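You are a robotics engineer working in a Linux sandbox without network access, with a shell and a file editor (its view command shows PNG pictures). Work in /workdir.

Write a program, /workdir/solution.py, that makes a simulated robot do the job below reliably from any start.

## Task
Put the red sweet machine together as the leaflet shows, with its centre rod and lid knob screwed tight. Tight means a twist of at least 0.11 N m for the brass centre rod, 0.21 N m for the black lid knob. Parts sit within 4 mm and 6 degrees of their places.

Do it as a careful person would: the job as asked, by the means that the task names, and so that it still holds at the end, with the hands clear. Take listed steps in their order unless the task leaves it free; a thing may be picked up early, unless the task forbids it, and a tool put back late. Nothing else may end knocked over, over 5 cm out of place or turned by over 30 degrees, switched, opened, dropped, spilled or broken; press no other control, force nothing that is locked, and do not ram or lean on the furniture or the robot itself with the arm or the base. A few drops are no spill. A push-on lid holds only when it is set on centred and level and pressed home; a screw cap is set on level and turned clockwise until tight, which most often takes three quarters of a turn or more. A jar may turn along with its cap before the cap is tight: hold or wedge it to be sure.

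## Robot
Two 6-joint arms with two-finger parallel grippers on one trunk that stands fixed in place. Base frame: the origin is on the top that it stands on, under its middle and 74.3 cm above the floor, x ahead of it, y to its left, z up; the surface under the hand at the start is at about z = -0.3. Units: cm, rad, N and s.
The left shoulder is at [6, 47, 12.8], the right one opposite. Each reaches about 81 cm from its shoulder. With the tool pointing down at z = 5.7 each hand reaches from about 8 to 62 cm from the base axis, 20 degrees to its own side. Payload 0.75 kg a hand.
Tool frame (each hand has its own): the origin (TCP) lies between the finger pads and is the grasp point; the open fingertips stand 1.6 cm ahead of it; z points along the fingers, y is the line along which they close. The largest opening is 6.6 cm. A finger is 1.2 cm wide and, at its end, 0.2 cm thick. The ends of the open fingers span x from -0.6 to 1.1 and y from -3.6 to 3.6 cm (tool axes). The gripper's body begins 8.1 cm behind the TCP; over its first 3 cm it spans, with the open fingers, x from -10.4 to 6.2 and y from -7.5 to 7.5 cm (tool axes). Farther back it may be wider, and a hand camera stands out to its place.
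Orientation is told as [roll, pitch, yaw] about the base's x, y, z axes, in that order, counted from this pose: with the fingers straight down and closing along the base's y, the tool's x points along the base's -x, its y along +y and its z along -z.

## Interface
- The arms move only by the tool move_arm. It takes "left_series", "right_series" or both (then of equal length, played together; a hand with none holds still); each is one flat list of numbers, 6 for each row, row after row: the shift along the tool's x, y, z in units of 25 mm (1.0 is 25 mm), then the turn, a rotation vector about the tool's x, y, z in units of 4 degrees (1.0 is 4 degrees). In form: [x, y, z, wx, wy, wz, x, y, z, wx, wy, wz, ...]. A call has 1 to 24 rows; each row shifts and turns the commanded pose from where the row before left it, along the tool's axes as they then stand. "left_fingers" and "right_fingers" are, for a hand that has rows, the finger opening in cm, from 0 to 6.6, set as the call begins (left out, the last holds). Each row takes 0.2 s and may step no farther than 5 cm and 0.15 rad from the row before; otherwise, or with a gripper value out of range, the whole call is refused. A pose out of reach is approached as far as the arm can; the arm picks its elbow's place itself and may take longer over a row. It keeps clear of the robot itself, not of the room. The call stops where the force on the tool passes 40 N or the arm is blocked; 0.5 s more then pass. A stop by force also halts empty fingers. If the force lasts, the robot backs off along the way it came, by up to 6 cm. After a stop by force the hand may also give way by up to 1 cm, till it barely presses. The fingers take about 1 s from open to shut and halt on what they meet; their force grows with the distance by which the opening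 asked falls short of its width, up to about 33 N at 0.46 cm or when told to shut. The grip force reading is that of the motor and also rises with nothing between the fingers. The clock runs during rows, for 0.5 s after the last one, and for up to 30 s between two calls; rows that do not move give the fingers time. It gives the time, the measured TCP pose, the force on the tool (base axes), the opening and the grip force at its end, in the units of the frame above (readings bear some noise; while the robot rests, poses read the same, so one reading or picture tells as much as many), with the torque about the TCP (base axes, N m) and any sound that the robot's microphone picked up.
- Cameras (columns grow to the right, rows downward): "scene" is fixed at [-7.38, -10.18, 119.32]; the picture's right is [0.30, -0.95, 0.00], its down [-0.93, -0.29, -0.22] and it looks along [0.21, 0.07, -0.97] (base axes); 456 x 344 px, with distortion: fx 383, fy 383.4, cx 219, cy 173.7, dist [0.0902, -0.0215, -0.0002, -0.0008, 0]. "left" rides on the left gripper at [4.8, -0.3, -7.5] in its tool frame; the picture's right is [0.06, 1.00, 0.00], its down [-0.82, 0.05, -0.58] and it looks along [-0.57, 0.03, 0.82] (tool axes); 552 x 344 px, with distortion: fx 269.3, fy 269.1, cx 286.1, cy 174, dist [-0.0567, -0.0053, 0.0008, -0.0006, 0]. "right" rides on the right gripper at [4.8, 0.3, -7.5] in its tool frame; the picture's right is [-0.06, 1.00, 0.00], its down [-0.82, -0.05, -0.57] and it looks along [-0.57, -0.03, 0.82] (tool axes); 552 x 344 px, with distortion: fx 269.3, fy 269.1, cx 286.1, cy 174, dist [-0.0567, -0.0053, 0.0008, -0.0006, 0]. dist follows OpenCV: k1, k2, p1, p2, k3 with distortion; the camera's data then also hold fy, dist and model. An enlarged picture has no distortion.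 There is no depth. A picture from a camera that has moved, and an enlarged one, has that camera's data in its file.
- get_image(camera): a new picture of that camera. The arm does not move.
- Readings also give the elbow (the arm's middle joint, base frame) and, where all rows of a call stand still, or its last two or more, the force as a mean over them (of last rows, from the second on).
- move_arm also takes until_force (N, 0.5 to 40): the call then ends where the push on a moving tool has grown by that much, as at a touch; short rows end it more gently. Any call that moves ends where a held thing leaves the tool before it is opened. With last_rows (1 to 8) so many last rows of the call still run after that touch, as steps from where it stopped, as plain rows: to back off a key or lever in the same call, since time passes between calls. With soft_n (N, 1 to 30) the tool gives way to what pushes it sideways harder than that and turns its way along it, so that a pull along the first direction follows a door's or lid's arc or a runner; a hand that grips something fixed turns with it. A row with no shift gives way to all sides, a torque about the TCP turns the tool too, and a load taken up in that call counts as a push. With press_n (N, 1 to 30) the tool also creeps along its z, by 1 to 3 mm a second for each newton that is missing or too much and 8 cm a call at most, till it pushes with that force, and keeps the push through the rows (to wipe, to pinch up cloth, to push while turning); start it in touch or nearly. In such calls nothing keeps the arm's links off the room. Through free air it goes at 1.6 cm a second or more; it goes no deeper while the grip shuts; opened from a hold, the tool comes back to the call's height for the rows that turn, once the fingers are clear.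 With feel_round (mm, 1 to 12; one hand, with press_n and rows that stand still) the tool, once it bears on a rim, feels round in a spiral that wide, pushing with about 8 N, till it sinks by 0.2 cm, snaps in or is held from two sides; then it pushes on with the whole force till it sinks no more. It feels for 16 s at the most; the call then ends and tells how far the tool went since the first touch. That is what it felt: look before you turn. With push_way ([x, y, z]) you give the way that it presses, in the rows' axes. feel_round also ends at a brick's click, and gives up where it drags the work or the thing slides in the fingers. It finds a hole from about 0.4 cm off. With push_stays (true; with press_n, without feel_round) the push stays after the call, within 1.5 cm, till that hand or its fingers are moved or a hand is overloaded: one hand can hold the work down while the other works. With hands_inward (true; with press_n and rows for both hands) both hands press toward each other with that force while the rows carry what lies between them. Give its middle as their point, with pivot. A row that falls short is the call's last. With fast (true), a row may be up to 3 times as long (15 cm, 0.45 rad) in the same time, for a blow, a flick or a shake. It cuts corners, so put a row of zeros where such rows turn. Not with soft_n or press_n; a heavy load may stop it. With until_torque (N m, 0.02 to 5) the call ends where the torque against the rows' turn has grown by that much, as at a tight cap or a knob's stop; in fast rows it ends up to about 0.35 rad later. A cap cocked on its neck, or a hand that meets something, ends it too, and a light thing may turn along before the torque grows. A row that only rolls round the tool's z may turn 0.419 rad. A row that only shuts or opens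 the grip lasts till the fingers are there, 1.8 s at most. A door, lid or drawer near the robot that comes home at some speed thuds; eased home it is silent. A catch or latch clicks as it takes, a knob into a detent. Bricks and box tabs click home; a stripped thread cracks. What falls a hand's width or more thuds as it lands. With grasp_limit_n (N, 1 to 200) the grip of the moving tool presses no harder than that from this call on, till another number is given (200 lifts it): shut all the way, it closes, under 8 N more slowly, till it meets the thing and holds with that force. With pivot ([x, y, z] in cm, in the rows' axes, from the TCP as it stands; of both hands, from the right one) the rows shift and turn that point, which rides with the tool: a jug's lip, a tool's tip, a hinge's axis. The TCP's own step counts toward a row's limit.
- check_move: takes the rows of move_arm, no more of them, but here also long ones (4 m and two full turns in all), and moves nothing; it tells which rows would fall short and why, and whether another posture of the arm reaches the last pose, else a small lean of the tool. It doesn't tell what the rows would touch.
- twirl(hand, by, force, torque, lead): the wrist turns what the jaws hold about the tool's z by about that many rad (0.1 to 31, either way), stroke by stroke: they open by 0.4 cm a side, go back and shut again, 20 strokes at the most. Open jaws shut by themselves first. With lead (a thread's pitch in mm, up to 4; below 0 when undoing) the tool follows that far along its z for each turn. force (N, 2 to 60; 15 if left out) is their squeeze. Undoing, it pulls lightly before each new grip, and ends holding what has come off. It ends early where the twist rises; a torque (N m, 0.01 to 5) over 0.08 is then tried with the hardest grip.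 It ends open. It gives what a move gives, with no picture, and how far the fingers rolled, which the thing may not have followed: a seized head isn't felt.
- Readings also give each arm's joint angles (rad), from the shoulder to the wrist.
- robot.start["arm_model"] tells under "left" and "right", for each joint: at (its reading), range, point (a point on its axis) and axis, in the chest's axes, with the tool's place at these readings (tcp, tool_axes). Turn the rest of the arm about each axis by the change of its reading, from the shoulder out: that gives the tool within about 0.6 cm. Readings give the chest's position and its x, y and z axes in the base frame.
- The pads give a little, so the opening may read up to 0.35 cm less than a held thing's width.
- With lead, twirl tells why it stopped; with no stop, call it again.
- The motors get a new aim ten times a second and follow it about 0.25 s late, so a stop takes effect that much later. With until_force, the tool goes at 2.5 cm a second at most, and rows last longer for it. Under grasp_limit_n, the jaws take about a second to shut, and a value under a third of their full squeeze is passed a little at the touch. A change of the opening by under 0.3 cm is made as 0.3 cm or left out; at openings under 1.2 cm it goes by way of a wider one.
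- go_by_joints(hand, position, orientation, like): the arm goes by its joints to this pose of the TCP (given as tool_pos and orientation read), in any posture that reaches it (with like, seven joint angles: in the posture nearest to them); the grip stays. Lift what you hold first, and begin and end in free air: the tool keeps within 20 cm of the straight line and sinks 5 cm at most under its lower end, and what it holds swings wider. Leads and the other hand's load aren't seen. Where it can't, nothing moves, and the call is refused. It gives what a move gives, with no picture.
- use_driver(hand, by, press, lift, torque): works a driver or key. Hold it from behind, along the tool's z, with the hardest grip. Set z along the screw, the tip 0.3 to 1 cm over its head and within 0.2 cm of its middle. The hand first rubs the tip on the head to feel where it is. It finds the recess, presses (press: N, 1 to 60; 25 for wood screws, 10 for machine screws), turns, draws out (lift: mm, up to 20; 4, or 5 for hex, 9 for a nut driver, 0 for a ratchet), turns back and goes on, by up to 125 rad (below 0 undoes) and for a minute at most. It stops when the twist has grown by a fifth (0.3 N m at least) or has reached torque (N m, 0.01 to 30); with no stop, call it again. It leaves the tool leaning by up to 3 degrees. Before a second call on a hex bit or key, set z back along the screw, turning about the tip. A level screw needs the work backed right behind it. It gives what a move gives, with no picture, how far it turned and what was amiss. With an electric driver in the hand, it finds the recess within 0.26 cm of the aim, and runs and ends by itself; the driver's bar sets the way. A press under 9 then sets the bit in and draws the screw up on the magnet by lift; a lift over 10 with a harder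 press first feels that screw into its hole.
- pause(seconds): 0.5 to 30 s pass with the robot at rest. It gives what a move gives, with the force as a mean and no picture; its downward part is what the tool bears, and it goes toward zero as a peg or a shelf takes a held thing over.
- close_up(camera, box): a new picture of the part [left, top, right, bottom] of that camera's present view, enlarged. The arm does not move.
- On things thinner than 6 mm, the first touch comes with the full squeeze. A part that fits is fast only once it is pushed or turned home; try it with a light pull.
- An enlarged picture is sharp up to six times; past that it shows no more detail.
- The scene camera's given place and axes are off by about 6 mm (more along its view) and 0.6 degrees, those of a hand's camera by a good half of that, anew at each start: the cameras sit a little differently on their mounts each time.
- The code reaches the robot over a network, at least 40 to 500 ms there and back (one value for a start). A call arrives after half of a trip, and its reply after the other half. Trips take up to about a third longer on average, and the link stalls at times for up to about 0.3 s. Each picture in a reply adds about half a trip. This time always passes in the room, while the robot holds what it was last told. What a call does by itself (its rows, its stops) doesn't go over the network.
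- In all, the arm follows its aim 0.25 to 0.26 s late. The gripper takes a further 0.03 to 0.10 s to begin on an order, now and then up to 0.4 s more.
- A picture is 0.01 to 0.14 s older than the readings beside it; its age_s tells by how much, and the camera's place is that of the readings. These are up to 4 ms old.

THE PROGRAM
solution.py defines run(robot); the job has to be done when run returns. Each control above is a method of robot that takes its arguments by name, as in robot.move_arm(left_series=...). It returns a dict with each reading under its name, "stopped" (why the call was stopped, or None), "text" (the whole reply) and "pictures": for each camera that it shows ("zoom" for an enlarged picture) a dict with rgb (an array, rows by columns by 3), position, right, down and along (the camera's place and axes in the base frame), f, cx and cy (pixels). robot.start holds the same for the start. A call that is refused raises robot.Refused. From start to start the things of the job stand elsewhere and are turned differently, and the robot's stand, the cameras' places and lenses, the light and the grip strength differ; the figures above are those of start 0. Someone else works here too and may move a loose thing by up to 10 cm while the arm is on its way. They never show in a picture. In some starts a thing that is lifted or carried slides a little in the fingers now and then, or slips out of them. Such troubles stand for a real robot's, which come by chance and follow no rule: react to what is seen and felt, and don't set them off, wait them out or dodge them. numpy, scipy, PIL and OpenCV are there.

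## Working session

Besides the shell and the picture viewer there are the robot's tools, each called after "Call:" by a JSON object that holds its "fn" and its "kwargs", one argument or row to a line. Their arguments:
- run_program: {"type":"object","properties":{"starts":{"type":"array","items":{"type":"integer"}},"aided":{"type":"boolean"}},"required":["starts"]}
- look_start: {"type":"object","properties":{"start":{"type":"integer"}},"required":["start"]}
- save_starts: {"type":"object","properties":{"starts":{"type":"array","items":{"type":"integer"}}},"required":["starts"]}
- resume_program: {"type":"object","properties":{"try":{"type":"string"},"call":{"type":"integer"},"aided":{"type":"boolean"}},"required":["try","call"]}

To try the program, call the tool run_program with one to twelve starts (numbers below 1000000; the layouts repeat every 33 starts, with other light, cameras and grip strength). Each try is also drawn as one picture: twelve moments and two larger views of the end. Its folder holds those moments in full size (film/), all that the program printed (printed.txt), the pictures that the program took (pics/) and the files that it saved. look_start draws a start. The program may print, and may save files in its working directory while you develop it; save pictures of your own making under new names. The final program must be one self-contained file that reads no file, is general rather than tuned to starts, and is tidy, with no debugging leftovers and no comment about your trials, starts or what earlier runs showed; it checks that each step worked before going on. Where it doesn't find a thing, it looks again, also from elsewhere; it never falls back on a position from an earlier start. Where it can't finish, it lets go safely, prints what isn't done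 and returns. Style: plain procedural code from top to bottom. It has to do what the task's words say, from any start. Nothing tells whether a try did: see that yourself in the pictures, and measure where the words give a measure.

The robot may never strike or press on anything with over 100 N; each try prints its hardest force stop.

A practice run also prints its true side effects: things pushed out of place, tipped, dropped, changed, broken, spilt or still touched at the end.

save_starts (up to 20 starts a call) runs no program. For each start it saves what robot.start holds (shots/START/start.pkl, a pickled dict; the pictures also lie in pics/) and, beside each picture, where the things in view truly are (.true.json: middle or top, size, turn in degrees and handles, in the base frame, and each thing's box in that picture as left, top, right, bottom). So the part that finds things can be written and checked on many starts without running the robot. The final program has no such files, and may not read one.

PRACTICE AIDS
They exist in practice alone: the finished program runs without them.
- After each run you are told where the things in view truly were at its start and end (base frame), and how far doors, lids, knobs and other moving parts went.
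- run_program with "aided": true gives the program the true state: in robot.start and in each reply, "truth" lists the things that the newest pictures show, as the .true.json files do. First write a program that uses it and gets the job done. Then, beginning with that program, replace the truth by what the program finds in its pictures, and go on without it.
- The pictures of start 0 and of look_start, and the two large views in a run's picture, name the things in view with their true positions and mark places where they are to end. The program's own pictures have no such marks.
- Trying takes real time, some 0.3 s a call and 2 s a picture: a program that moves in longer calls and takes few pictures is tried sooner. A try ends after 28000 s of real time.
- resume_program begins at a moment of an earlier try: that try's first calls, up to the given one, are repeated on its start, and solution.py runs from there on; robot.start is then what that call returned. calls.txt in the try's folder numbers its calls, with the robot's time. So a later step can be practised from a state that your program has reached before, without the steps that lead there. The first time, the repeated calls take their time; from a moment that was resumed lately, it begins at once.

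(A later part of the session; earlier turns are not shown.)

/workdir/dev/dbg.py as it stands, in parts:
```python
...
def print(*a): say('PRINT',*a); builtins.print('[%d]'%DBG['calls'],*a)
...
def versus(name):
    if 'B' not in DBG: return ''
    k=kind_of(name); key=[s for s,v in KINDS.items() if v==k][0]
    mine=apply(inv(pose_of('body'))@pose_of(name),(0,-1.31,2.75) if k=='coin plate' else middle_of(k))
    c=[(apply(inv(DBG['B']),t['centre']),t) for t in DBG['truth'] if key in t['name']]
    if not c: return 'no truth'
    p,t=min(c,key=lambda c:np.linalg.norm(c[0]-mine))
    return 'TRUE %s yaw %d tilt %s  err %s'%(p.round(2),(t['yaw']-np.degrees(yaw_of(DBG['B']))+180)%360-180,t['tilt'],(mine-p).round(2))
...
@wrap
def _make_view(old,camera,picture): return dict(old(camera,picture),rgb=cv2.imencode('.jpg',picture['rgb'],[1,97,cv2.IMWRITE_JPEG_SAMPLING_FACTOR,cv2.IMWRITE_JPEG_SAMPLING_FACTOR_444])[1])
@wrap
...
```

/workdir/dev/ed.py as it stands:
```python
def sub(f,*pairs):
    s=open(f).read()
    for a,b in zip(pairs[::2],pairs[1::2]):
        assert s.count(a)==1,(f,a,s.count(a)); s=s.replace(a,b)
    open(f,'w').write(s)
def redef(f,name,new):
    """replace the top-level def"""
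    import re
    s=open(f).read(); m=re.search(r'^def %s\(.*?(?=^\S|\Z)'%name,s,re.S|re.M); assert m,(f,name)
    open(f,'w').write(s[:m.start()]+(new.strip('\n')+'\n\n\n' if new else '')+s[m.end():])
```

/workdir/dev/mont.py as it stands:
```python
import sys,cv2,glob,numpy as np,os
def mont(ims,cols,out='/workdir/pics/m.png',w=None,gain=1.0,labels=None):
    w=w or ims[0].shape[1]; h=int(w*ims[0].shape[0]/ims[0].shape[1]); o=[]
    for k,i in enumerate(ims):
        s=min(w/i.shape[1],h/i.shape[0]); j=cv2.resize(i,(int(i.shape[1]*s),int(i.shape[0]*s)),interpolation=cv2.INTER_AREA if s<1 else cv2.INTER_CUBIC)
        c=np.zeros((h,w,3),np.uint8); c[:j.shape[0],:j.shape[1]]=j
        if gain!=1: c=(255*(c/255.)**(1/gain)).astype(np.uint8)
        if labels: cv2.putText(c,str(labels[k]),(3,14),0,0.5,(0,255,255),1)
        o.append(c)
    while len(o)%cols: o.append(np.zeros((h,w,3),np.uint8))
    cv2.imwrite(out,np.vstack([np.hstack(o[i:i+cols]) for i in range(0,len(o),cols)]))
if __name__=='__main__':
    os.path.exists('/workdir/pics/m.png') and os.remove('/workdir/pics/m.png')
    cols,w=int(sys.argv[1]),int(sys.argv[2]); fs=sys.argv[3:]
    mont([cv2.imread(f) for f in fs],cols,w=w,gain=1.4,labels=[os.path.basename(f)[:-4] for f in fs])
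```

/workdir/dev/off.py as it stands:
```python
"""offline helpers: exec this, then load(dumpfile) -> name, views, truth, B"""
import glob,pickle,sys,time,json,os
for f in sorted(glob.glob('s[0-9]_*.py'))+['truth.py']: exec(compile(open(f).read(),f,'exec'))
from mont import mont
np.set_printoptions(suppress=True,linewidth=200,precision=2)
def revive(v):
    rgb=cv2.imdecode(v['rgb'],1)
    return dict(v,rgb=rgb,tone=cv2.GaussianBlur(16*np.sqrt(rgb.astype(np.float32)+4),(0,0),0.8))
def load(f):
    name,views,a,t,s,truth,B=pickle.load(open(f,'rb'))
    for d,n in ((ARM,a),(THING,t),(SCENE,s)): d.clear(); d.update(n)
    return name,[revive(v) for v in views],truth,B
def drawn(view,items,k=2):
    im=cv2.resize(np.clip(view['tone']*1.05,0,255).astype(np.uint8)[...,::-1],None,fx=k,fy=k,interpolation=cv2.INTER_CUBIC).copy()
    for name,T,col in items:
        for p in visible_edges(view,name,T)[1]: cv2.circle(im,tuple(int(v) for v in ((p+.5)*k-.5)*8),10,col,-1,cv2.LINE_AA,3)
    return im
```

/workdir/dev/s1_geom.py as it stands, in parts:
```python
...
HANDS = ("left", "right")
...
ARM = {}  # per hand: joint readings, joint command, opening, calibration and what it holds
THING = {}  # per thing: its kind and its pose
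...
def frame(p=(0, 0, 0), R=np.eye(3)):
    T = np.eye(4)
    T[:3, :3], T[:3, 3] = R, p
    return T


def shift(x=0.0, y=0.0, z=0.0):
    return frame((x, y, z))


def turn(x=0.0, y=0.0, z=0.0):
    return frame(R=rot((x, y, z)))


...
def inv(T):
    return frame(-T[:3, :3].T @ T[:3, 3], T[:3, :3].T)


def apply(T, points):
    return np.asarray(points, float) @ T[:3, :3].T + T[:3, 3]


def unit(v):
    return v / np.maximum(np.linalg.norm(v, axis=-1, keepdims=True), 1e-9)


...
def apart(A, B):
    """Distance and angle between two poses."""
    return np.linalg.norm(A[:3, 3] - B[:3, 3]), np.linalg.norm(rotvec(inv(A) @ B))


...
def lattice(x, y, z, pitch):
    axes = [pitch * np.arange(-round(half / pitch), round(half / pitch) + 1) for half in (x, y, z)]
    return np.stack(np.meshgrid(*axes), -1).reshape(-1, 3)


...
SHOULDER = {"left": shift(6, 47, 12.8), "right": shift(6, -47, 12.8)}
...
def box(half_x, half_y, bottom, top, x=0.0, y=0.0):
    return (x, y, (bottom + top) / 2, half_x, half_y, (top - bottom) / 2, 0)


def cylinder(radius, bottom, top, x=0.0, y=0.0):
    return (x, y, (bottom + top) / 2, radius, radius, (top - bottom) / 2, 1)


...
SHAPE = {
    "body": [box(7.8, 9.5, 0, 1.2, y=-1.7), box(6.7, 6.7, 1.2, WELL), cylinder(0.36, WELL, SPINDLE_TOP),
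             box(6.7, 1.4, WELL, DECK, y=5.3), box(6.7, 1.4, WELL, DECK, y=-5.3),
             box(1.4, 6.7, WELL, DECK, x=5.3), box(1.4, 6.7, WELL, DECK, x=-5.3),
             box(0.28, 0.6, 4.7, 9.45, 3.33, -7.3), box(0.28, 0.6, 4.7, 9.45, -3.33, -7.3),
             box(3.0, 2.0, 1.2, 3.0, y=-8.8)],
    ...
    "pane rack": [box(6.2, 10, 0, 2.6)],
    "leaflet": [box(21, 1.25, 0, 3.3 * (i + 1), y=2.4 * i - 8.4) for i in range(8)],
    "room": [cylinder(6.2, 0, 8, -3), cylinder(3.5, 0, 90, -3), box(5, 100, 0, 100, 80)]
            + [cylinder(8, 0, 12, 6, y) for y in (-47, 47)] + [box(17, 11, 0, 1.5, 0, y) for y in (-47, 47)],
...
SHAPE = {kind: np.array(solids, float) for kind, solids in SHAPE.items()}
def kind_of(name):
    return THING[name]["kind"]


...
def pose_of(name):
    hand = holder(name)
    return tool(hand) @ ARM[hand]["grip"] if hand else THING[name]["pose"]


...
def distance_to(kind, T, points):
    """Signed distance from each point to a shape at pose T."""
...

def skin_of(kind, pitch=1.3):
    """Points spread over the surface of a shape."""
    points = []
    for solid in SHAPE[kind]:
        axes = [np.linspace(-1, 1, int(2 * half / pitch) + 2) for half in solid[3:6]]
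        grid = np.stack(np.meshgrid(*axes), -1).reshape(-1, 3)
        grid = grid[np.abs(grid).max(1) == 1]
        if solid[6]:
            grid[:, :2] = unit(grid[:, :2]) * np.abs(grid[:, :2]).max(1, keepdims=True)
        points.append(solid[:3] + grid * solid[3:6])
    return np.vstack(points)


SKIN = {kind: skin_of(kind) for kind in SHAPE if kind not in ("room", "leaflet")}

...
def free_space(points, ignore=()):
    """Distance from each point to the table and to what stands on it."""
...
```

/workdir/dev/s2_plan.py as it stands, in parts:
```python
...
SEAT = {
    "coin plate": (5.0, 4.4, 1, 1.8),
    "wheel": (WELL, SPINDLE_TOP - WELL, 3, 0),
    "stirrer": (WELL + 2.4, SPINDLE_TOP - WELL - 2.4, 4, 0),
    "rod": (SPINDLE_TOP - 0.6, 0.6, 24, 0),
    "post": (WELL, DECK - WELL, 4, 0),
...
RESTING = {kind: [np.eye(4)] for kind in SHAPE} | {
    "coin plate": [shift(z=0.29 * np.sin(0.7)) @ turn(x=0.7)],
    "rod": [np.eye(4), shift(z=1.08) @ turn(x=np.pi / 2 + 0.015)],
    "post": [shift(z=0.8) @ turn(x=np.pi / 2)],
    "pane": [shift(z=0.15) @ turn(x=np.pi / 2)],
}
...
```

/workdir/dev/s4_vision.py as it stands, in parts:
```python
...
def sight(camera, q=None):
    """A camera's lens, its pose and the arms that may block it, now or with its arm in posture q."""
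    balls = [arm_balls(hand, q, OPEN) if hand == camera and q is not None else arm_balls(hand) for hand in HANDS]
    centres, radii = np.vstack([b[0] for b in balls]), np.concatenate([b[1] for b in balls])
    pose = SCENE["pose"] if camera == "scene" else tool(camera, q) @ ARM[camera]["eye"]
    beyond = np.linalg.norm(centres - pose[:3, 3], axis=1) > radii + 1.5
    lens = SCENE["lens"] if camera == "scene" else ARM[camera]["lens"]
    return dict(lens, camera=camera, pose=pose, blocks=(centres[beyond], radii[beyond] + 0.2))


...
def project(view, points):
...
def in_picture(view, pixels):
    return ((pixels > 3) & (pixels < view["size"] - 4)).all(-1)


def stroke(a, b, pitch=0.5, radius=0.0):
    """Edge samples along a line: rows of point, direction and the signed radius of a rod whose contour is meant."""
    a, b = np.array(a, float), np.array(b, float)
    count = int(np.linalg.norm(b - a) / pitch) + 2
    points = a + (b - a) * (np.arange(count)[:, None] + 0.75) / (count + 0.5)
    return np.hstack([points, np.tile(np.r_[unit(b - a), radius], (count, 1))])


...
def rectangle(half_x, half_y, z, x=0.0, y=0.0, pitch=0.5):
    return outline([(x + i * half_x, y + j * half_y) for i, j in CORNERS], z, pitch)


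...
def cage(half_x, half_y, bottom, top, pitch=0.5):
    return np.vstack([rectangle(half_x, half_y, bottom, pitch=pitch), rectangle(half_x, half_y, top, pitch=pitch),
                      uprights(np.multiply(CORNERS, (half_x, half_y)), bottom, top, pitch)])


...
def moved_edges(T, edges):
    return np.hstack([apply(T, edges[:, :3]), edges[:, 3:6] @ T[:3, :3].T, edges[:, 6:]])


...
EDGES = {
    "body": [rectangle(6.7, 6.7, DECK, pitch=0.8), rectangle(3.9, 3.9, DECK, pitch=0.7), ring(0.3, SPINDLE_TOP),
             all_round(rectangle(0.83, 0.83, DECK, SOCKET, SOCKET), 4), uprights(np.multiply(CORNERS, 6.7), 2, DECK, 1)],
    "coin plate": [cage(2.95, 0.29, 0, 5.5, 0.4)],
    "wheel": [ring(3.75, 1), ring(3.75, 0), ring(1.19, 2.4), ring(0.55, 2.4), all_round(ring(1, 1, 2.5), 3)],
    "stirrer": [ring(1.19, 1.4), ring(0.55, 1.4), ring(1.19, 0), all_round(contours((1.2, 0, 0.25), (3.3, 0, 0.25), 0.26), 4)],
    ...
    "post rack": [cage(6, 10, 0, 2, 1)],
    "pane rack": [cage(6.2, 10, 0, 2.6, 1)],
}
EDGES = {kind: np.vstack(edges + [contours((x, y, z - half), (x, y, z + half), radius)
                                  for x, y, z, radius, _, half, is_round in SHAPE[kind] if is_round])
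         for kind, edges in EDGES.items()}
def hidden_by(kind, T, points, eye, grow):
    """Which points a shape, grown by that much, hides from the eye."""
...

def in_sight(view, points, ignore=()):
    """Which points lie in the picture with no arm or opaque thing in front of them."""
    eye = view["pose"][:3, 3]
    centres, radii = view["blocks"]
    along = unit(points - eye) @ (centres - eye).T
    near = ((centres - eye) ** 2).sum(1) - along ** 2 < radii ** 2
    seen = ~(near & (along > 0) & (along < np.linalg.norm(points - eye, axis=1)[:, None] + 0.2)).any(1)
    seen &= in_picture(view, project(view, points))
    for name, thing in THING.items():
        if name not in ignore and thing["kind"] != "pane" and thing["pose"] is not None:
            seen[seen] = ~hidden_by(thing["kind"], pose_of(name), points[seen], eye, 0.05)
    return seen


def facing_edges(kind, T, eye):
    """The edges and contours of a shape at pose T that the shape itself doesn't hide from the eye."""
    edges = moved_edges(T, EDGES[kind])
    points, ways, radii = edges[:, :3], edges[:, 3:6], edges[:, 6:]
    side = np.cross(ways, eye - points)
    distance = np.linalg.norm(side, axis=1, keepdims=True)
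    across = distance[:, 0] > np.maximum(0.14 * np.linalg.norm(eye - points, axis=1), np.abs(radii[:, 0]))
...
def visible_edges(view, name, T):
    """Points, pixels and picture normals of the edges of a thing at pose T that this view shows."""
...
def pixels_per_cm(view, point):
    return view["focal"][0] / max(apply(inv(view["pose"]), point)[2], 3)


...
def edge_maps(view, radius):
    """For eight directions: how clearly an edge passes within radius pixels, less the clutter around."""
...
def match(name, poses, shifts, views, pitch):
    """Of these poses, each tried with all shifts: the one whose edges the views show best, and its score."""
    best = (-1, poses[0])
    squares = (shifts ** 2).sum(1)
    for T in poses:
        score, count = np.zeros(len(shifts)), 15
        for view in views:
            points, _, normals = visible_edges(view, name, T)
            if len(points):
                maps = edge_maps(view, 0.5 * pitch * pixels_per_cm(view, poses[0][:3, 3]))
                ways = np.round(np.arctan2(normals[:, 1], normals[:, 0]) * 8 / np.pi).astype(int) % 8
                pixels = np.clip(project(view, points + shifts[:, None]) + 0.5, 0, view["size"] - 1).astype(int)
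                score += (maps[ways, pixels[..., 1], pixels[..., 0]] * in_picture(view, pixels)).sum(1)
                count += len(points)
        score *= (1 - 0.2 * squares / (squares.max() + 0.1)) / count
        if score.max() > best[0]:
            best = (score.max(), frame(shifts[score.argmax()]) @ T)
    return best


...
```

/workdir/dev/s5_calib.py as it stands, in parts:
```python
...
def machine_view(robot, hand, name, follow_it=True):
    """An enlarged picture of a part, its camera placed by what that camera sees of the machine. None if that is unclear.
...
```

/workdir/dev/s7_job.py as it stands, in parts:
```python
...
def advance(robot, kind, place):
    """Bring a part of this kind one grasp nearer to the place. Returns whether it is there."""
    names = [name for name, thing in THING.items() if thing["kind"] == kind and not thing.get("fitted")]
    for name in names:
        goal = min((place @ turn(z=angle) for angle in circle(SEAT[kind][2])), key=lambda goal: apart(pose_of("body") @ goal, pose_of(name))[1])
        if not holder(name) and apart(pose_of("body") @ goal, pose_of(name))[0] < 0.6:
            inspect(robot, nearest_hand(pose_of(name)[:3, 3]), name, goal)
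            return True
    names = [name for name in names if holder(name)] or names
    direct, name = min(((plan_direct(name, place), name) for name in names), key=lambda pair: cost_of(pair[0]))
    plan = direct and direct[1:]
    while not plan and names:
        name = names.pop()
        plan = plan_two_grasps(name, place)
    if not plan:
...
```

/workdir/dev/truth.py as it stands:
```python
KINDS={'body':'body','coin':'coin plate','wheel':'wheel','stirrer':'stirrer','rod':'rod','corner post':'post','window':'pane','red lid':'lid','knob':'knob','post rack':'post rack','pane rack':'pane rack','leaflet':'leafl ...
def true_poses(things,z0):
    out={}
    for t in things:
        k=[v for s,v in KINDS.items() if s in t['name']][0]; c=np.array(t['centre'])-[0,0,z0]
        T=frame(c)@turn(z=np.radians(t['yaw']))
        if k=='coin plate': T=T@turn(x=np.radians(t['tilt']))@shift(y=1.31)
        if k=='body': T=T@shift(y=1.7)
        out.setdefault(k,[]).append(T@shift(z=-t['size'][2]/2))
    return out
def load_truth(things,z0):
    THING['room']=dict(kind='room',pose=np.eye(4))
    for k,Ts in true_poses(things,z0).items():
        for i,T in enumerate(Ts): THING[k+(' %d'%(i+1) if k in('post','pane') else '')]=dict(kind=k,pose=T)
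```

View /workdir/pics/m.png

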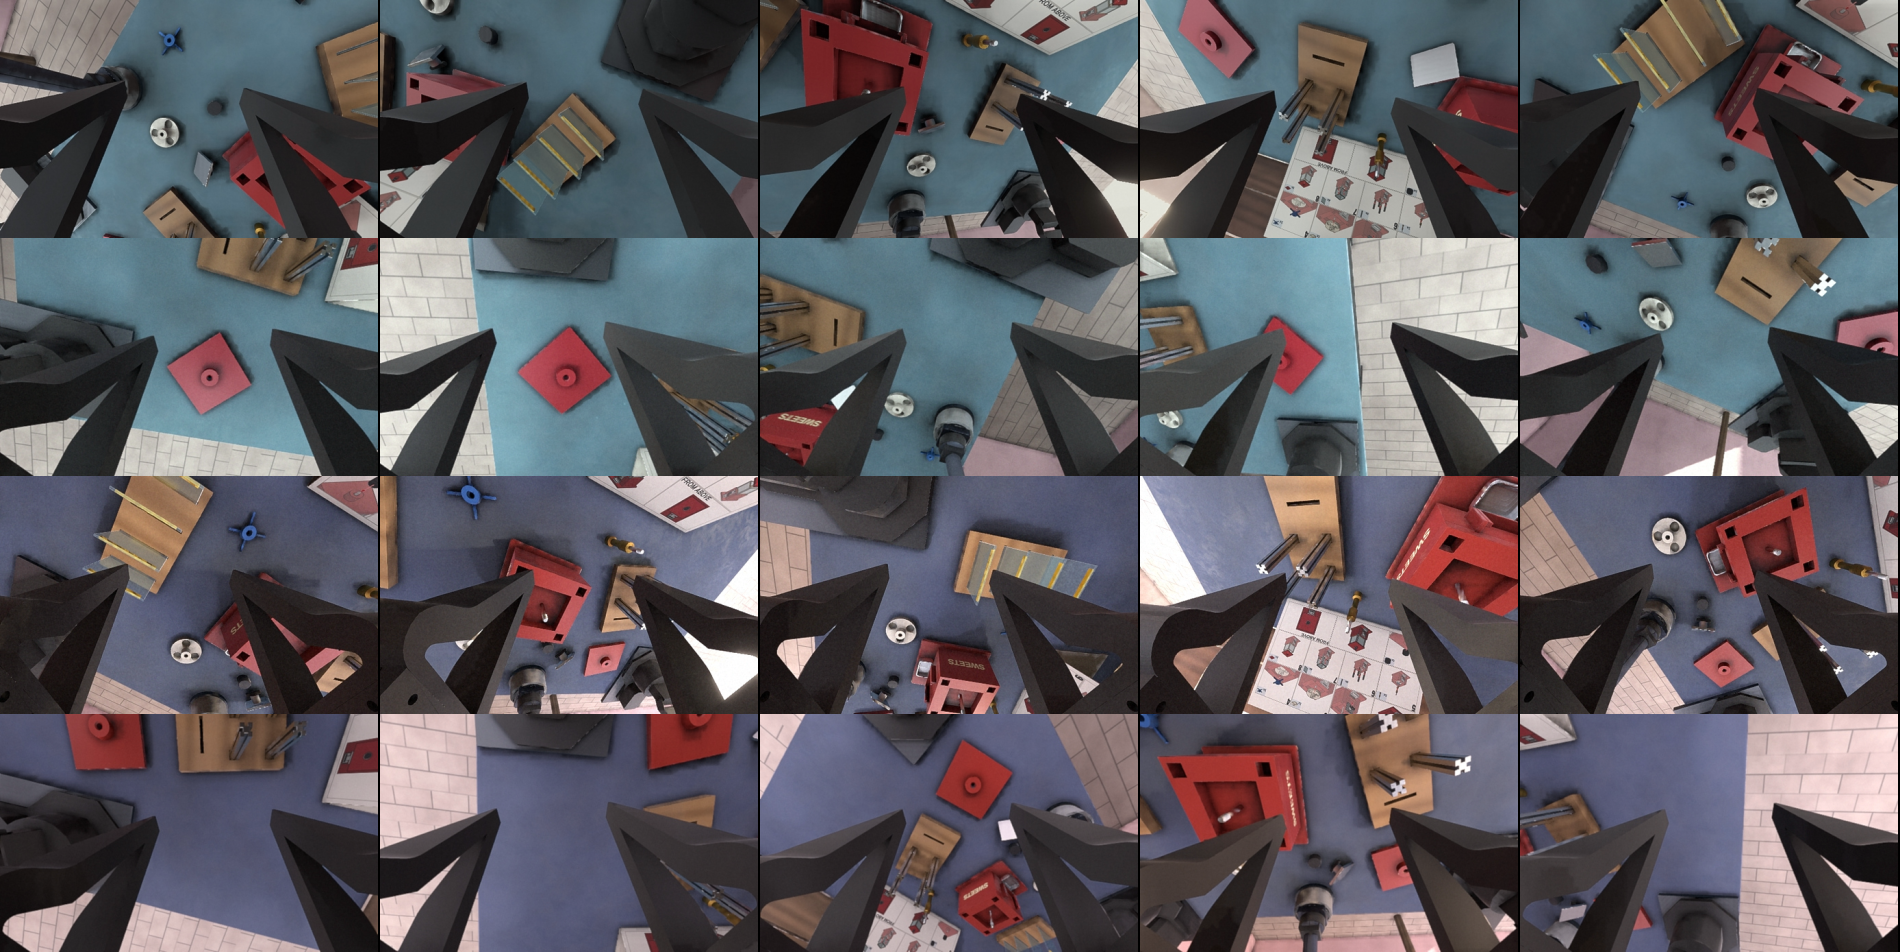

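```bash
cd /workdir/dev
cat > a.py <<'E'
exec(open('off.py').read())
fs=sorted(glob.glob('../runs/032*/d*_survey.pkl'))
ims=[]
SHAPE['leaflet']=np.array([box(.1,.1,0,.1)])
EDGES['leaflet']=np.vstack([stroke((-21,-9.65,0),(21,-9.65,0)),stroke((-21,-9.65,0),(-21,9.65,26.5)),stroke((21,-9.65,0),(21,9.65,26.5)),stroke((-21,9.65,26.5),(21,9.65,26.5)),rectangle(21,9.65,0)])
for f in fs:
    _,views,truth,B=load(f); P={k:[pose_of('body')@inv(B)@T for T in v] for k,v in true_poses(truth,0).items()}
    if f in fs[:3]:
        for k in('post','pane'): print([tuple((inv(P[k+' rack'][0])@T)[:3,3].round(2).tolist()) for T in P[k]])
    print(f[12:19],[(t['centre'],t['yaw']) for t in truth if 'leaf' in t['name']],end=' ')
    THING['leaflet']['pose']=P['leaflet'][0]
    v=max(views[8:],key=lambda v:len(visible_edges(v,'leaflet',P['leaflet'][0])[0]))
    if f[20:22] in('34','35','33'):
      for w in(v,max(views[1:7],key=lambda v:len(visible_edges(v,'leaflet',P['leaflet'][0])[0]))): ims.append(drawn(w,[('leaflet',P['leaflet'][0],(0,255,0))]))
mont(ims,3,w=630)
E
sed -i 's/f\[20:22\]/f.split("start")[1][:2]/' a.py; python3 a.py
```

```text
[(-3.54, 0.45, 0.6), (-3.61, 7.17, 0.6), (3.48, 0.44, 0.6), (3.41, 7.16, 0.6)]
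[(0.03, -7.69, 0.55), (0.0, -2.67, 0.55), (-0.02, 2.77, 0.55), (-0.03, 7.69, 0.55)]
start33 [([59.9, -0.8, 12.3], -91.0)] [(-3.51, 0.44, 0.6), (-3.53, 7.14, 0.6), (3.49, 0.46, 0.6), (3.48, 7.16, 0.6)]
[(0.06, -7.7, 0.65), (0.06, -2.73, 0.65), (0.07, 2.68, 0.65), (0.03, 7.74, 0.65)]
start34 [([61.6, 0.3, 12.3], -87.0)] [(-3.45, 0.56, 0.6), (-3.42, 7.28, 0.6), (3.57, 0.55, 0.6), (3.61, 7.17, 0.6)]
[(-0.0, -7.71, 0.65), (0.06, -2.71, 0.65), (0.04, 2.7, 0.65), (0.0, 7.71, 0.65)]
start35 [([66.3, -7.2, 12.4], -91.0)] start36 [([65.4, -13.9, 12.5], -89.0)] start37 [([63.3, -4.4, 12.4], -87.0)] start38 [([61.7, 5.8, 13.1], -79.0)] start39 [([58.6, 1.5, 13.1], -90.0)] start41 [([65.0, -5.1, 12.6], -94.0)] start42 [([61.6, -3.0, 13.0], -92.0)] start43 [([62.1, 16.0, 13.1], -80.0)] start44 [([66.2, 8.7, 12.9], -90.0)] start46 [([56.5, 19.1, 12.8], -96.0)] 
```

View /workdir/pics/m.png

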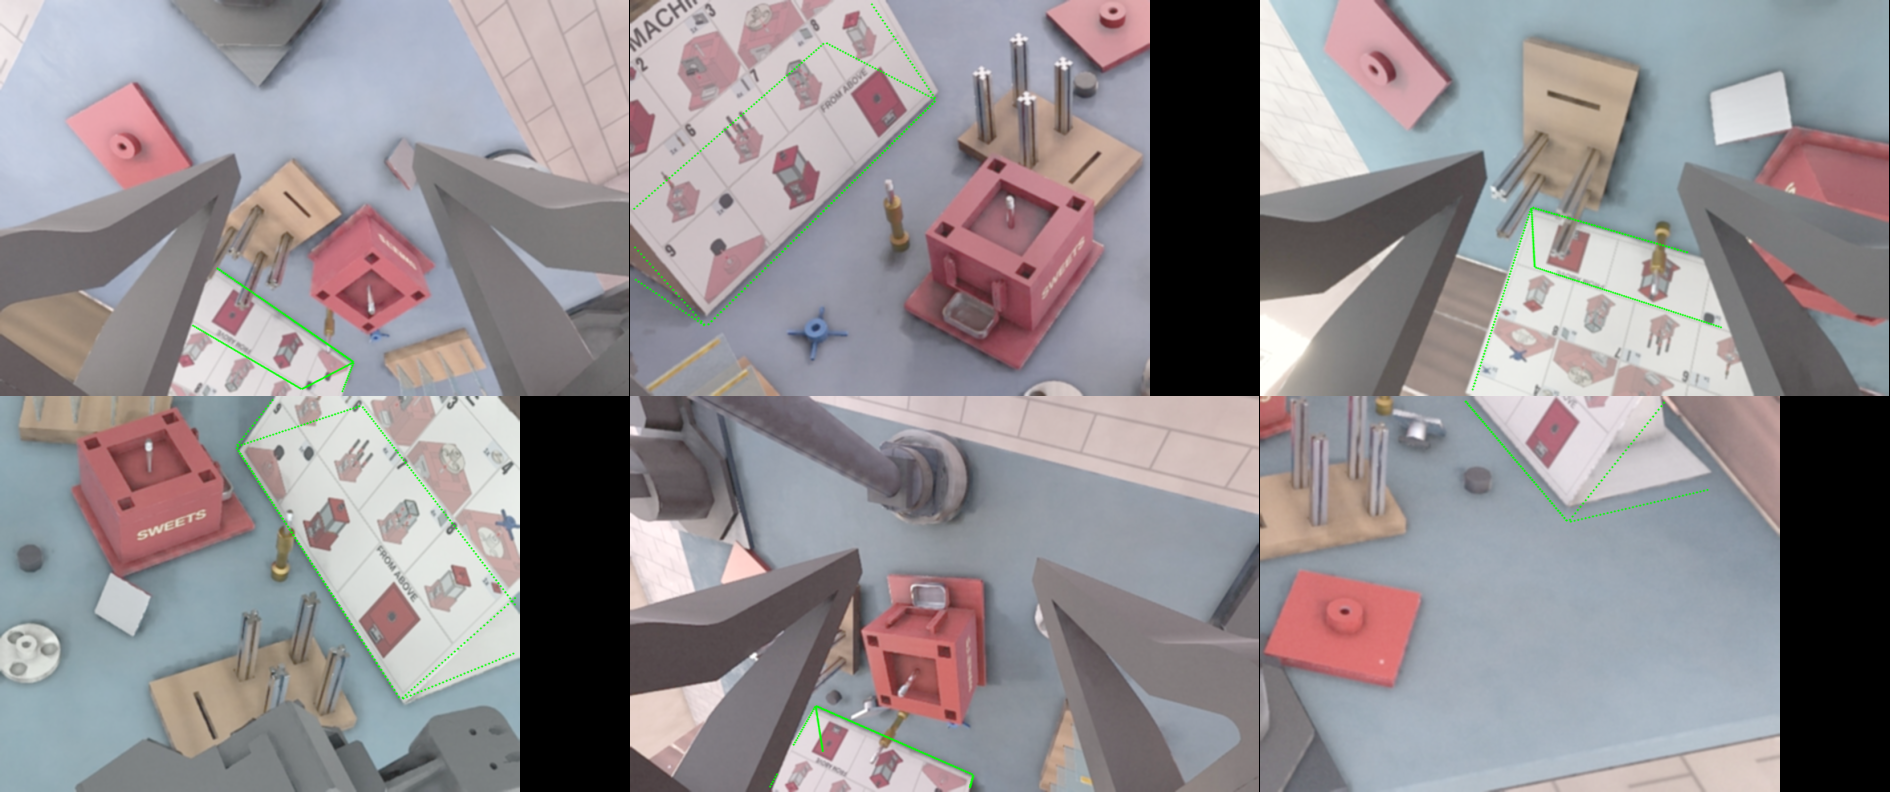

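```bash
cd /workdir/dev && cat > a.py <<'E'
from ed import *
sub('s1_geom.py','[box(21, 1.25, 0, 3.3 * (i + 1), y=2.4 * i - 8.4) for i in range(8)],','[box(21, 0.85, 0, 0.7 + 2.15 * i, y=1.52 * i - 8.7) for i in range(13)],\n    "clutter": [box(36, 70, 0, 14, 30), box(14, 50, 0, 27, 66)],  # stands for all that has not been found yet',
 'if kind not in ("room", "leaflet")}','if kind not in ("room", "clutter")}','{kind: skin_of(kind) for','{kind: skin_of(kind, 7 if kind == "leaflet" else 1.3) for','def skin_of(kind, pitch=1.3)','def skin_of(kind, pitch)')
redef('s1_geom.py','nearest_hand','''
def free_hand(point):
    """The empty hand that is nearer to the point."""
    return min(HANDS, key=lambda hand: (bool(ARM[hand]["held"]), np.linalg.norm(SHOULDER[hand][:3, 3] - point)))
''')
sub('s7_job.py','nearest_hand','free_hand')
f='s4_vision.py'
sub(f,'''    "pane rack": [cage(6.2, 10, 0, 2.6, 1)],
''','''    "pane rack": [cage(6.2, 10, 0, 2.6, 1)],
    "leaflet": [moved_edges(shift(0, -0.5, 13.6) @ turn(x=0.955), rectangle(21, 15.8, 0, pitch=1.5))],
''','blocks=(centres[beyond], radii','blocks=(apply(inv(pose), centres[beyond]), radii',
'max(apply(inv(view["pose"]), point)[2], 3)','np.maximum(apply(inv(view["pose"]), point)[..., 2], 3)',
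'pixels_per_cm(view, poses[0][:3, 3])','pixels_per_cm(view, points.mean(0))')
redef(f,'in_sight','''
def in_sight(view, points, ignore=()):
    """Which points lie in the picture with no arm or opaque thing in front of them."""
    seen = in_picture(view, project(view, points))
    local = apply(inv(view["pose"]), points[seen])
    centres, radii = view["blocks"]
    along = unit(local) @ centres.T
    near = (centres ** 2).sum(1) - along ** 2 < radii ** 2
    seen[seen] = ~(near & (along > 0) & (along < np.linalg.norm(local, axis=1)[:, None] + 0.2)).any(1)
    eye = view["pose"][:3, 3]
    rays = unit(points[seen] - eye)
    for name, thing in THING.items() if len(rays) else ():
        kind = thing["kind"]
        if name not in ignore and kind not in ("pane", "clutter") and thing["pose"] is not None:
            T, (middle, radius) = pose_of(name), BOUNDS[kind]
            way = apply(T, middle) - eye
            if way @ way - max((rays @ way).max(), 0) ** 2 < radius ** 2:
                seen[seen] = ~hidden_by(kind, T, points[seen], eye, 0.05)
    return seen
''')
redef('s1_geom.py','middle_of','''
def bounding_ball(solids):
    low, high = (solids[:, :3] - solids[:, 3:6]).min(0), (solids[:, :3] + solids[:, 3:6]).max(0)
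    return (low + high) / 2, np.linalg.norm(high - low) / 2


BOUNDS = {kind: bounding_ball(solids) for kind, solids in SHAPE.items()}


def middle_of(kind):
    return BOUNDS[kind][0]
''')
open('s6_find.py','a').write('''def busy_blocks(views, middle, half_x, half_y):
    """The middles of the 5 cm squares of table where nearly all views show edges that belong to no known thing."""
    spots = lattice(half_x, half_y, 0, 1) + (*middle[:2], 0.8)
    spots = spots[free_space(spots, ("clutter",)) > 0.7]
    seen, busy = np.zeros((2, len(spots)))
    for view in views:
        shown = in_sight(view, spots)
        columns, rows = project(view, spots[shown]).astype(int).T
        plain = cv2.distanceTransform(np.uint8(edge_maps(view, 1).max(0) < THR), cv2.DIST_L2, 3)
        busy[shown] += plain[rows, columns] < pixels_per_cm(view, spots[shown])
        seen += shown
    blocks, counts = np.unique(np.round(spots[busy > 0.65 * seen] / 5), axis=0, return_counts=True)
    return 5 * blocks[counts > 2]


THR = 0.25


def stances(kind, pitch):
    """The ways in which a thing may rest at the origin, turned in steps that shift its rim by about pitch."""
    found = []
    for rest in RESTING[kind]:
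        rest = frame(apply(rest, middle_of(kind)) * (-1, -1, 0)) @ rest
        step = 1.4 * pitch / np.linalg.norm(apply(rest, SKIN[kind])[:, :2], axis=1).max()
        alike = 1 if rest[2, 2] < 0.99 else SEAT[kind][2] if kind in SEAT else 2
        yaws = np.arange(-0.6, 0.6, step) - np.pi / 2 if kind == "leaflet" else np.arange(0, 2 * np.pi / alike, step)
        found += [turn(z=yaw) @ rest for yaw in yaws]
    return found


def table_guesses(name, views, blocks):
    """(score, pose) of the best match in each block."""
    kind = kind_of(name)
    pitch = 1.0 if BOUNDS[kind][1] > 8 else 0.5
    poses, found = stances(kind, 1.3 * pitch), []
    for block in blocks:
        near = sorted(views, key=lambda view: -in_sight(view, lattice(3, 3, 0, 3) + block + (0, 0, 1.5)).sum() * pixels_per_cm(view, block))
        found.append(match(name, [frame(block) @ T for T in poses], lattice(3, 3, 0, pitch), near[:5], 1.3 * pitch))
    return found


''')
sub('off.py',"return dict(v,rgb=rgb,","if 'local' not in v: v=dict(v,blocks=(apply(inv(v['pose']),v['blocks'][0]),v['blocks'][1]))\n    return dict(v,rgb=rgb,")
sub('dbg.py',"dict(old(camera,picture),rgb=","dict(old(camera,picture),local=1,rgb=")
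E
python3 a.py; cat > f1.py <<'E'
exec(open('off.py').read())
fs=sorted(glob.glob('../runs/032*/d*_survey.pkl'))+[sorted(glob.glob('../runs/030_start%d/d*_survey.pkl'%s))[0] for s in(7,12,23)]
for f in fs[int(sys.argv[1])::int(sys.argv[2])]:
    _,views,truth,B=load(f); P={k:[pose_of('body')@inv(B)@T for T in v] for k,v in true_poses(truth,0).items()}; views=views[8:]
    o=[]; t0=time.time()
    for k in('leaflet','pane rack','post rack','lid','wheel','rod','coin plate','stirrer','knob'):
        THING[k]=dict(kind=k,pose=None)
        blocks=lattice(10,25,0,5)+(62,0,0) if k=='leaflet' else busy_blocks(views,(26,-4),32,58)
        g=sorted(table_guesses(k,views,blocks),key=lambda g:-g[0]); M=frame(middle_of(k))
        d=[apart(T@M,P[k][0]@M)[0] for s,T in g]; r=next((i for i,x in enumerate(d) if x<1.5),-1); w=next((i for i,x in enumerate(d) if x>3),-1)
        o.append('%s%s b%d %.2f/%.2f'%(k[:4],'' if r==0 else ' RANK%d(%.1f)'%(r,d[0]),len(blocks),g[r][0],g[w][0]))
        THING[k]['pose']=P[k][0]
        if 'rack' in k:
            for i,T in enumerate(P[k[:4]]): THING[k[:4]+str(i)]=dict(kind=k[:4],pose=T)
    print(f.split('start')[1][:2],' | '.join(o),'%.0fs'%(time.time()-t0),flush=True)
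E
export OMP_NUM_THREADS=1; (python3 f1.py 0 8 & python3 f1.py 1 8; wait)
```

```text
34 leaf b55 0.42/0.29 | pane b205 0.37/0.35 | post b197 0.35/0.29 | lid b190 0.46/0.19 | whee b186 0.45/0.20 | rod b185 0.37/0.29 | coin b185 0.39/0.34 | stir b185 0.39/0.28 | knob b185 0.42/0.37 190s
33 leaf b55 0.38/0.32 | pane b196 0.38/0.37 | post b189 0.37/0.33 | lid b182 0.49/0.26 | whee b177 0.45/0.30 | rod b176 0.36/0.33 | coin b175 0.46/0.32 | stir b175 0.44/0.25 | knob b175 0.36/0.33 200s
43 leaf b55 0.41/0.31 | pane RANK1(42.2) b199 0.37/0.37 | post b192 0.38/0.30 | lid b183 0.51/0.23 | whee b178 0.42/0.23 | rod b177 0.40/0.29 | coin b177 0.49/0.39 | stir b176 0.37/0.28 | knob b176 0.35/0.31 189s
42 leaf b55 0.38/0.36 | pane b220 0.37/0.34 | post b213 0.35/0.26 | lid b207 0.43/0.24 | whee b202 0.46/0.26 | rod b201 0.39/0.34 | coin b201 0.37/0.33 | stir b201 0.35/0.27 | knob b201 0.36/0.33 209s
```

```bash
cd /workdir/dev && cat > a.py <<'E'
exec(open('off.py').read())
fs=sorted(glob.glob('../runs/032*/d*_survey.pkl'))
ims=[]
for f in fs:
    _,views,truth,B=load(f); P={k:[pose_of('body')@inv(B)@T for T in v] for k,v in true_poses(truth,0).items()}; views=views[8:]
    THING['leaflet']['pose']=P['leaflet'][0]
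    spots=lattice(32,58,0,1)+(26,-4,.8); seen,busy=np.zeros((2,len(spots)))
    for view in views:
        shown=in_sight(view,spots); c,r=project(view,spots[shown]).astype(int).T
        rough=np.linalg.norm(cv2.morphologyEx(view['tone'],cv2.MORPH_GRADIENT,np.ones((3,3))),axis=2)
        plain=cv2.distanceTransform(np.uint8(rough<max(12,3*np.median(rough[r,c]))),cv2.DIST_L2,3)
        busy[shown]+=plain[r,c]<.8*pixels_per_cm(view,spots[shown]); seen+=shown
    free=free_space(spots)>.7; b=(busy>.7*seen)&free
    im=np.c_[np.minimum(seen,5)*40*free,b*255*(seen>1),b*255].reshape(117,65,3).transpose(1,0,2)[::-1,::-1].astype(np.uint8); im=cv2.resize(im,None,fx=4,fy=4,interpolation=0)
    for k,T in P.items():
        p=apply(T[0],middle_of(k)); cv2.putText(im,k[:2],(int((54-p[1])*4)+10,int((58-p[0])*4)),0,.45,(0,255,0),1)
    ims.append(im); print(np.median(rough[r,c]).round(1),end=' ')
mont(ims,4)
E
python3 a.py
```

```text
3.3 3.9 2.4 5.4 2.7 4.3 4.2 2.5 4.7 4.0 5.6 4.9 
```

View /workdir/pics/m.png

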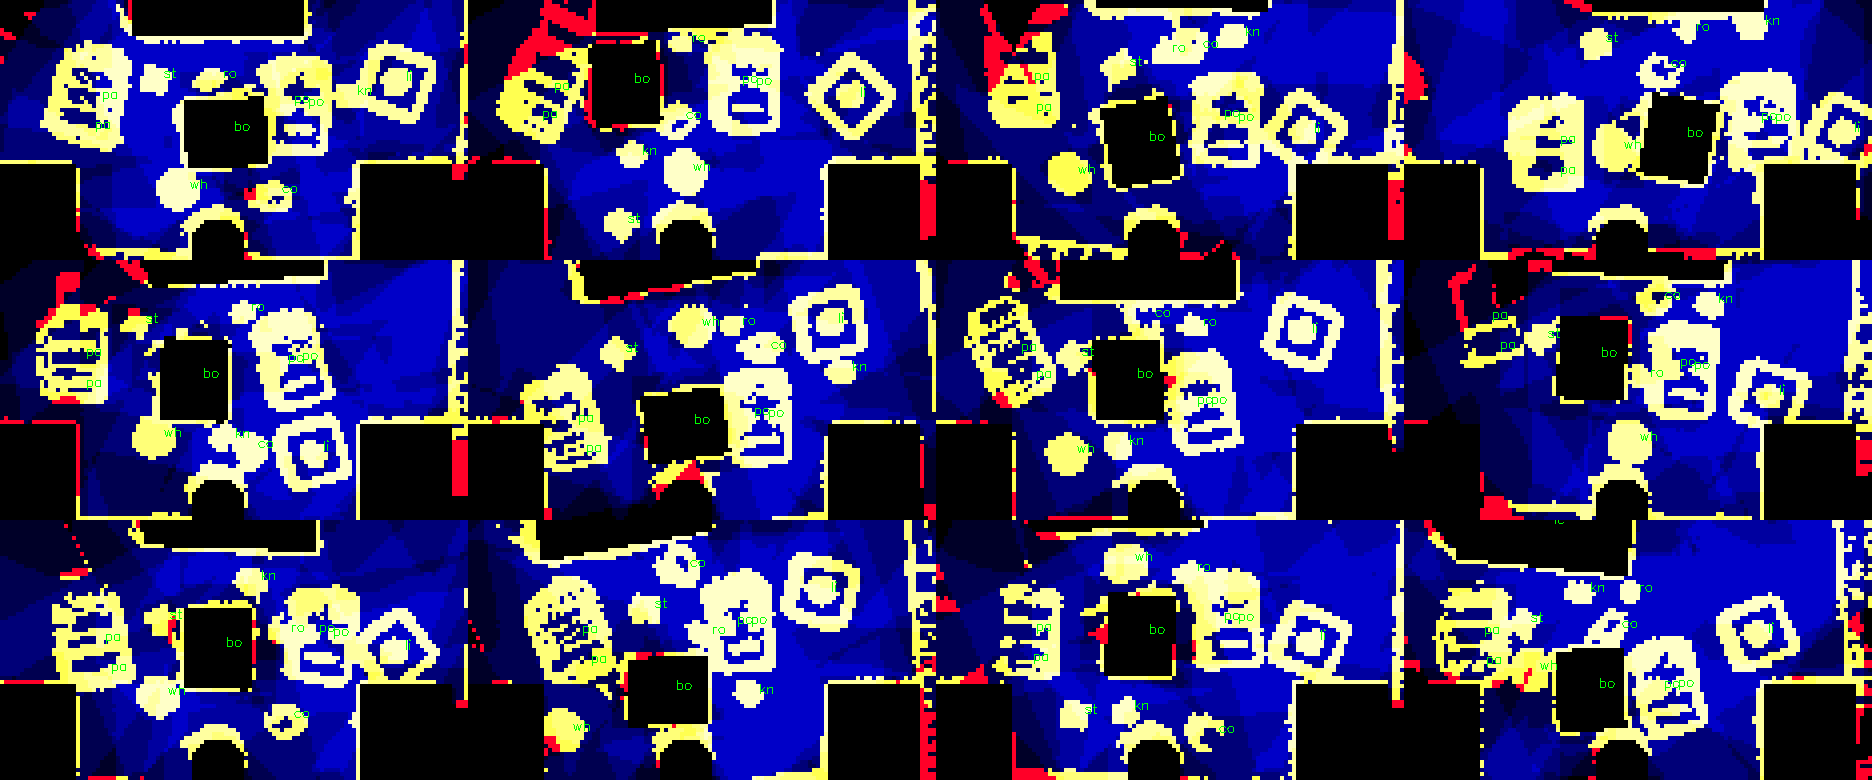

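```bash
cd /workdir/dev && cat > a.py <<'E'
from ed import *
sub('s6_find.py','THR = 0.25\n\n\n','','''        plain = cv2.distanceTransform(np.uint8(edge_maps(view, 1).max(0) < THR), cv2.DIST_L2, 3)
        busy[shown] += plain[rows, columns] < pixels_per_cm(view, spots[shown])
''','''        rough = np.linalg.norm(cv2.morphologyEx(view["tone"], cv2.MORPH_GRADIENT, np.ones((3, 3))), axis=2)
        plain = rough < max(11, 3 * np.median(np.r_[0, rough[rows, columns]]))
        busy[shown] += cv2.distanceTransform(np.uint8(plain), cv2.DIST_L2, 3)[rows, columns] < 0.9 * pixels_per_cm(view, spots[shown])
''','> 0.7]','> 1.5]','spots[free_space(spots, ("clutter",))','spots[free_space(spots + (0, 0, 0.8), ("clutter",))')
sub('s1_geom.py','cylinder(6.2, 0, 8, -3)','cylinder(6.4, 0, 8, -2.6)')
sub('s4_vision.py','np.zeros(len(shifts)), 15','np.zeros(len(shifts)), 0.2 * len(views) * len(EDGES[kind_of(name)])')
E
python3 a.py; export OMP_NUM_THREADS=1; (python3 f1.py 0 2 & python3 f1.py 1 2; wait)
```

```text
34 leaf b55 0.23/0.15 | pane RANK1(50.0) b149 0.22/0.26 | post b138 0.27/0.17 | lid b126 0.35/0.13 | whee b119 0.36/0.13 | rod b117 0.26/0.17 | coin b117 0.30/0.16 | stir b117 0.30/0.19 | knob b116 0.33/0.20 124s
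33 leaf b55 0.24/0.20 | pane b149 0.28/0.26 | post b138 0.26/0.23 | lid b127 0.38/0.15 | whee b120 0.37/0.14 | rod b119 0.28/0.17 | coin b119 0.34/0.21 | stir b117 0.36/0.20 | knob b115 0.28/0.25 139s
36 leaf b55 0.19/0.17 | pane RANK1(53.8) b139 0.26/0.27 | post b122 0.28/0.23 | lid b115 0.34/0.15 | whee b107 0.29/0.15 | rod b105 0.30/0.17 | coin b106 0.37/0.18 | stir b104 0.26/0.17 | knob b104 0.28/0.27 122s
35 leaf b55 0.26/0.21 | pane RANK2(52.0) b141 0.22/0.27 | post b129 0.27/0.21 | lid b117 0.37/0.14 | whee b109 0.35/0.15 | rod b105 0.31/0.18 | coin b105 0.29/0.19 | stir b105 0.31/0.20 | knob b105 0.33/0.26 117s
38 leaf b55 0.17/0.12 | pane b133 0.27/0.25 | post b122 0.26/0.24 | lid b111 0.40/0.14 | whee b105 0.27/0.14 | rod b102 0.31/0.17 | coin b102 0.31/0.18 | stir b103 0.33/0.16 | knob b101 0.30/0.24 112s
37 leaf b55 0.22/0.20 | pane RANK1(54.2) b134 0.26/0.26 | post b122 0.27/0.23 | lid b113 0.37/0.15 | whee b103 0.36/0.18 | rod b99 0.29/0.17 | coin b100 0.26/0.19 | stir b101 0.25/0.19 | knob b99 0.29/0.27 119s
41 leaf b55 0.23/0.18 | pane RANK5(52.4) b134 0.17/0.26 | post b121 0.26/0.19 | lid b117 0.30/0.16 | whee b114 0.32/0.14 | rod b113 0.30/0.19 | coin b114 0.23/0.17 | stir b112 0.25/0.21 | knob b112 0.29/0.25 126s
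39 leaf b55 0.23/0.18 | pane b133 0.25/0.23 | post b124 0.24/0.24 | lid b118 0.38/0.15 | whee b111 0.33/0.14 | rod b110 0.28/0.16 | coin b110 0.33/0.18 | stir b110 0.32/0.18 | knob b110 0.29/0.26 128s
Still running in the background as job /tmp/bash_jobs.1000/94f94fba3731 (pid 5198).
```

```bash
kill -- -$(cat /tmp/bash_jobs.1000/94f94fba3731/pid); cd /workdir/dev && cat > a.py <<'E'
exec(open('off.py').read())
import cProfile,pstats
for s in (33,36,37):
    f=glob.glob('../runs/032_start%d/d*_survey.pkl'%s)[0]
    _,views,truth,B=load(f); P={k:[pose_of('body')@inv(B)@T for T in v] for k,v in true_poses(truth,0).items()}; views=views[8:]
    for k,Ts in P.items():
        for i,T in enumerate(Ts): THING[k+str(i)*(len(Ts)>1)]=dict(kind=k,pose=T)
    THING['knob']['pose']=None
    b=busy_blocks(views,(26,-4),32,58)
    if s==33: print(b[:,:2].astype(int).tolist())
    pr=cProfile.Profile(); g=pr.runcall(table_guesses,'knob',views,b); g.sort(key=lambda g:-g[0])
    print([(round(float(a),2),*T[:2,3].tolist(),min(THING,key=lambda n:distance_to(kind_of(n),pose_of(n),T[None,:3,3])[0] if n!='knob' else 99),free_space(T[None,:3,3]+(0,0,1.8))[0].round(1).item()) for a,T in g[:6]],P['knob'][0][:2,3])
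pstats.Stats(pr).sort_stats('cumtime').print_stats(8)
E
python3 a.py | cut -c1-1500
```

```text
[[-5, -35], [-5, -30], [-5, -25], [-5, -20], [-5, -15], [-5, -10], [-5, 10], [-5, 15], [-5, 20], [-5, 25], [-5, 30], [0, -35], [0, 10], [0, 20], [0, 25], [5, -35], [5, -15], [5, -10], [5, -5], [5, 0], [5, 5], [5, 10], [10, -35], [10, -10], [10, -5], [10, 5], [10, 15], [15, -60], [15, -35], [15, -15], [15, -10], [15, -5], [15, 0], [15, 5], [15, 10], [15, 15], [20, -60], [20, -55], [20, -50], [20, -45], [20, -20], [20, -15], [20, 10], [20, 35], [20, 40], [20, 45], [20, 50], [25, -60], [25, -30], [25, 10], [25, 25], [25, 40], [30, -60], [30, -50], [30, -45], [30, -40], [30, -35], [30, -30], [30, 10], [30, 25], [30, 40], [30, 45], [35, -60], [35, -35], [35, -30], [35, -15], [35, -10], [35, -5], [35, 0], [35, 5], [35, 15], [35, 40], [35, 45], [40, -60], [40, -55], [40, -35], [40, -30], [40, -15], [40, -10], [40, 0], [40, 5], [40, 15], [40, 20], [40, 40], [40, 45], [45, -60], [45, -50], [45, -45], [45, -40], [45, -25], [45, -20], [45, -15], [45, 25], [45, 30], [45, 35], [45, 40], [50, -60], [50, -25], [50, -20], [50, -15], [50, -10], [50, -5], [50, 0], [50, 5], [50, 10], [50, 15], [50, 20], [50, 25], [50, 35], [50, 50], [50, 55], [55, -60], [55, -25], [55, 25], [55, 45]]
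[(0.28, 34.0, -32.5, 'lid', 1.8), (0.26, 34.0, -32.5, 'lid', 1.8), (0.25, 38.5, 16.0, 'stirrer', 0.3), (0.2, 4.0, 0.5, 'room', 0.2), (0.2, 13.5, 9.5, 'wheel', 0.7), (0.2, 30.5, -48.0, 'lid', 0.5)] [ 34.32 -32.58]
[(0.28, 52.0, -33.5, 'leaflet', 1.8), (0.27, 50.5, -16.5, 'rod', -0.2), (0.27, 52.0, -33.5, 'leaflet', 1.8), (0.27, 52.0, -33.0, 'leaflet', 1.8), (0.25, 52.0, -33.0, 'leaflet', 1.8), (0.2, 18.5, 2.0, 'wheel', 0.7)] [ 51.92 -33.63]
[(0.29, 13.5, -2.0, 'coin plate', 1.8), (0.27, 11.0, -7.0, 'coin plate', -0.1), (0.24, 13.5, -2.0, 'coin plate', 1.8), (0.22, 45.5, -6.5, 'rod', -0.3), (0.2, 23.0, -17.0, 'post rack', -0.2), (0.2, 4.5, 0.0, 'room', 0.7)] [13.66 -2.2 ]
         541925 function calls in 1.808 seconds

   Ordered by: cumulative time
   List reduced from 119 to 8 due to restriction <8>

   ncalls  tottime  percall  cumtime  percall filename:lineno(function)
        1    0.001    0.001    1.808    1.808 s6_find.py:58(table_guesses)
       99    0.071    0.001    1.465    0.015 s4_vision.py:250(match)
      368    0.114    0.000    0.846    0.002 s4_vision.py:233(edge_maps)
    45400    0.665    0.000    0.665    0.000 {method 'reduce' of 'numpy.ufunc' objects}
     1485    0.107    0.000    0.462    0.000 s4_vision.py:138(in_sight)
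      495    0.008    0.000    0.380    0.001 s4_vision.py:170(visible_edges)
     3069    0.002    0.000    0.337    0.000 {built-in method builtins.sorted}
```

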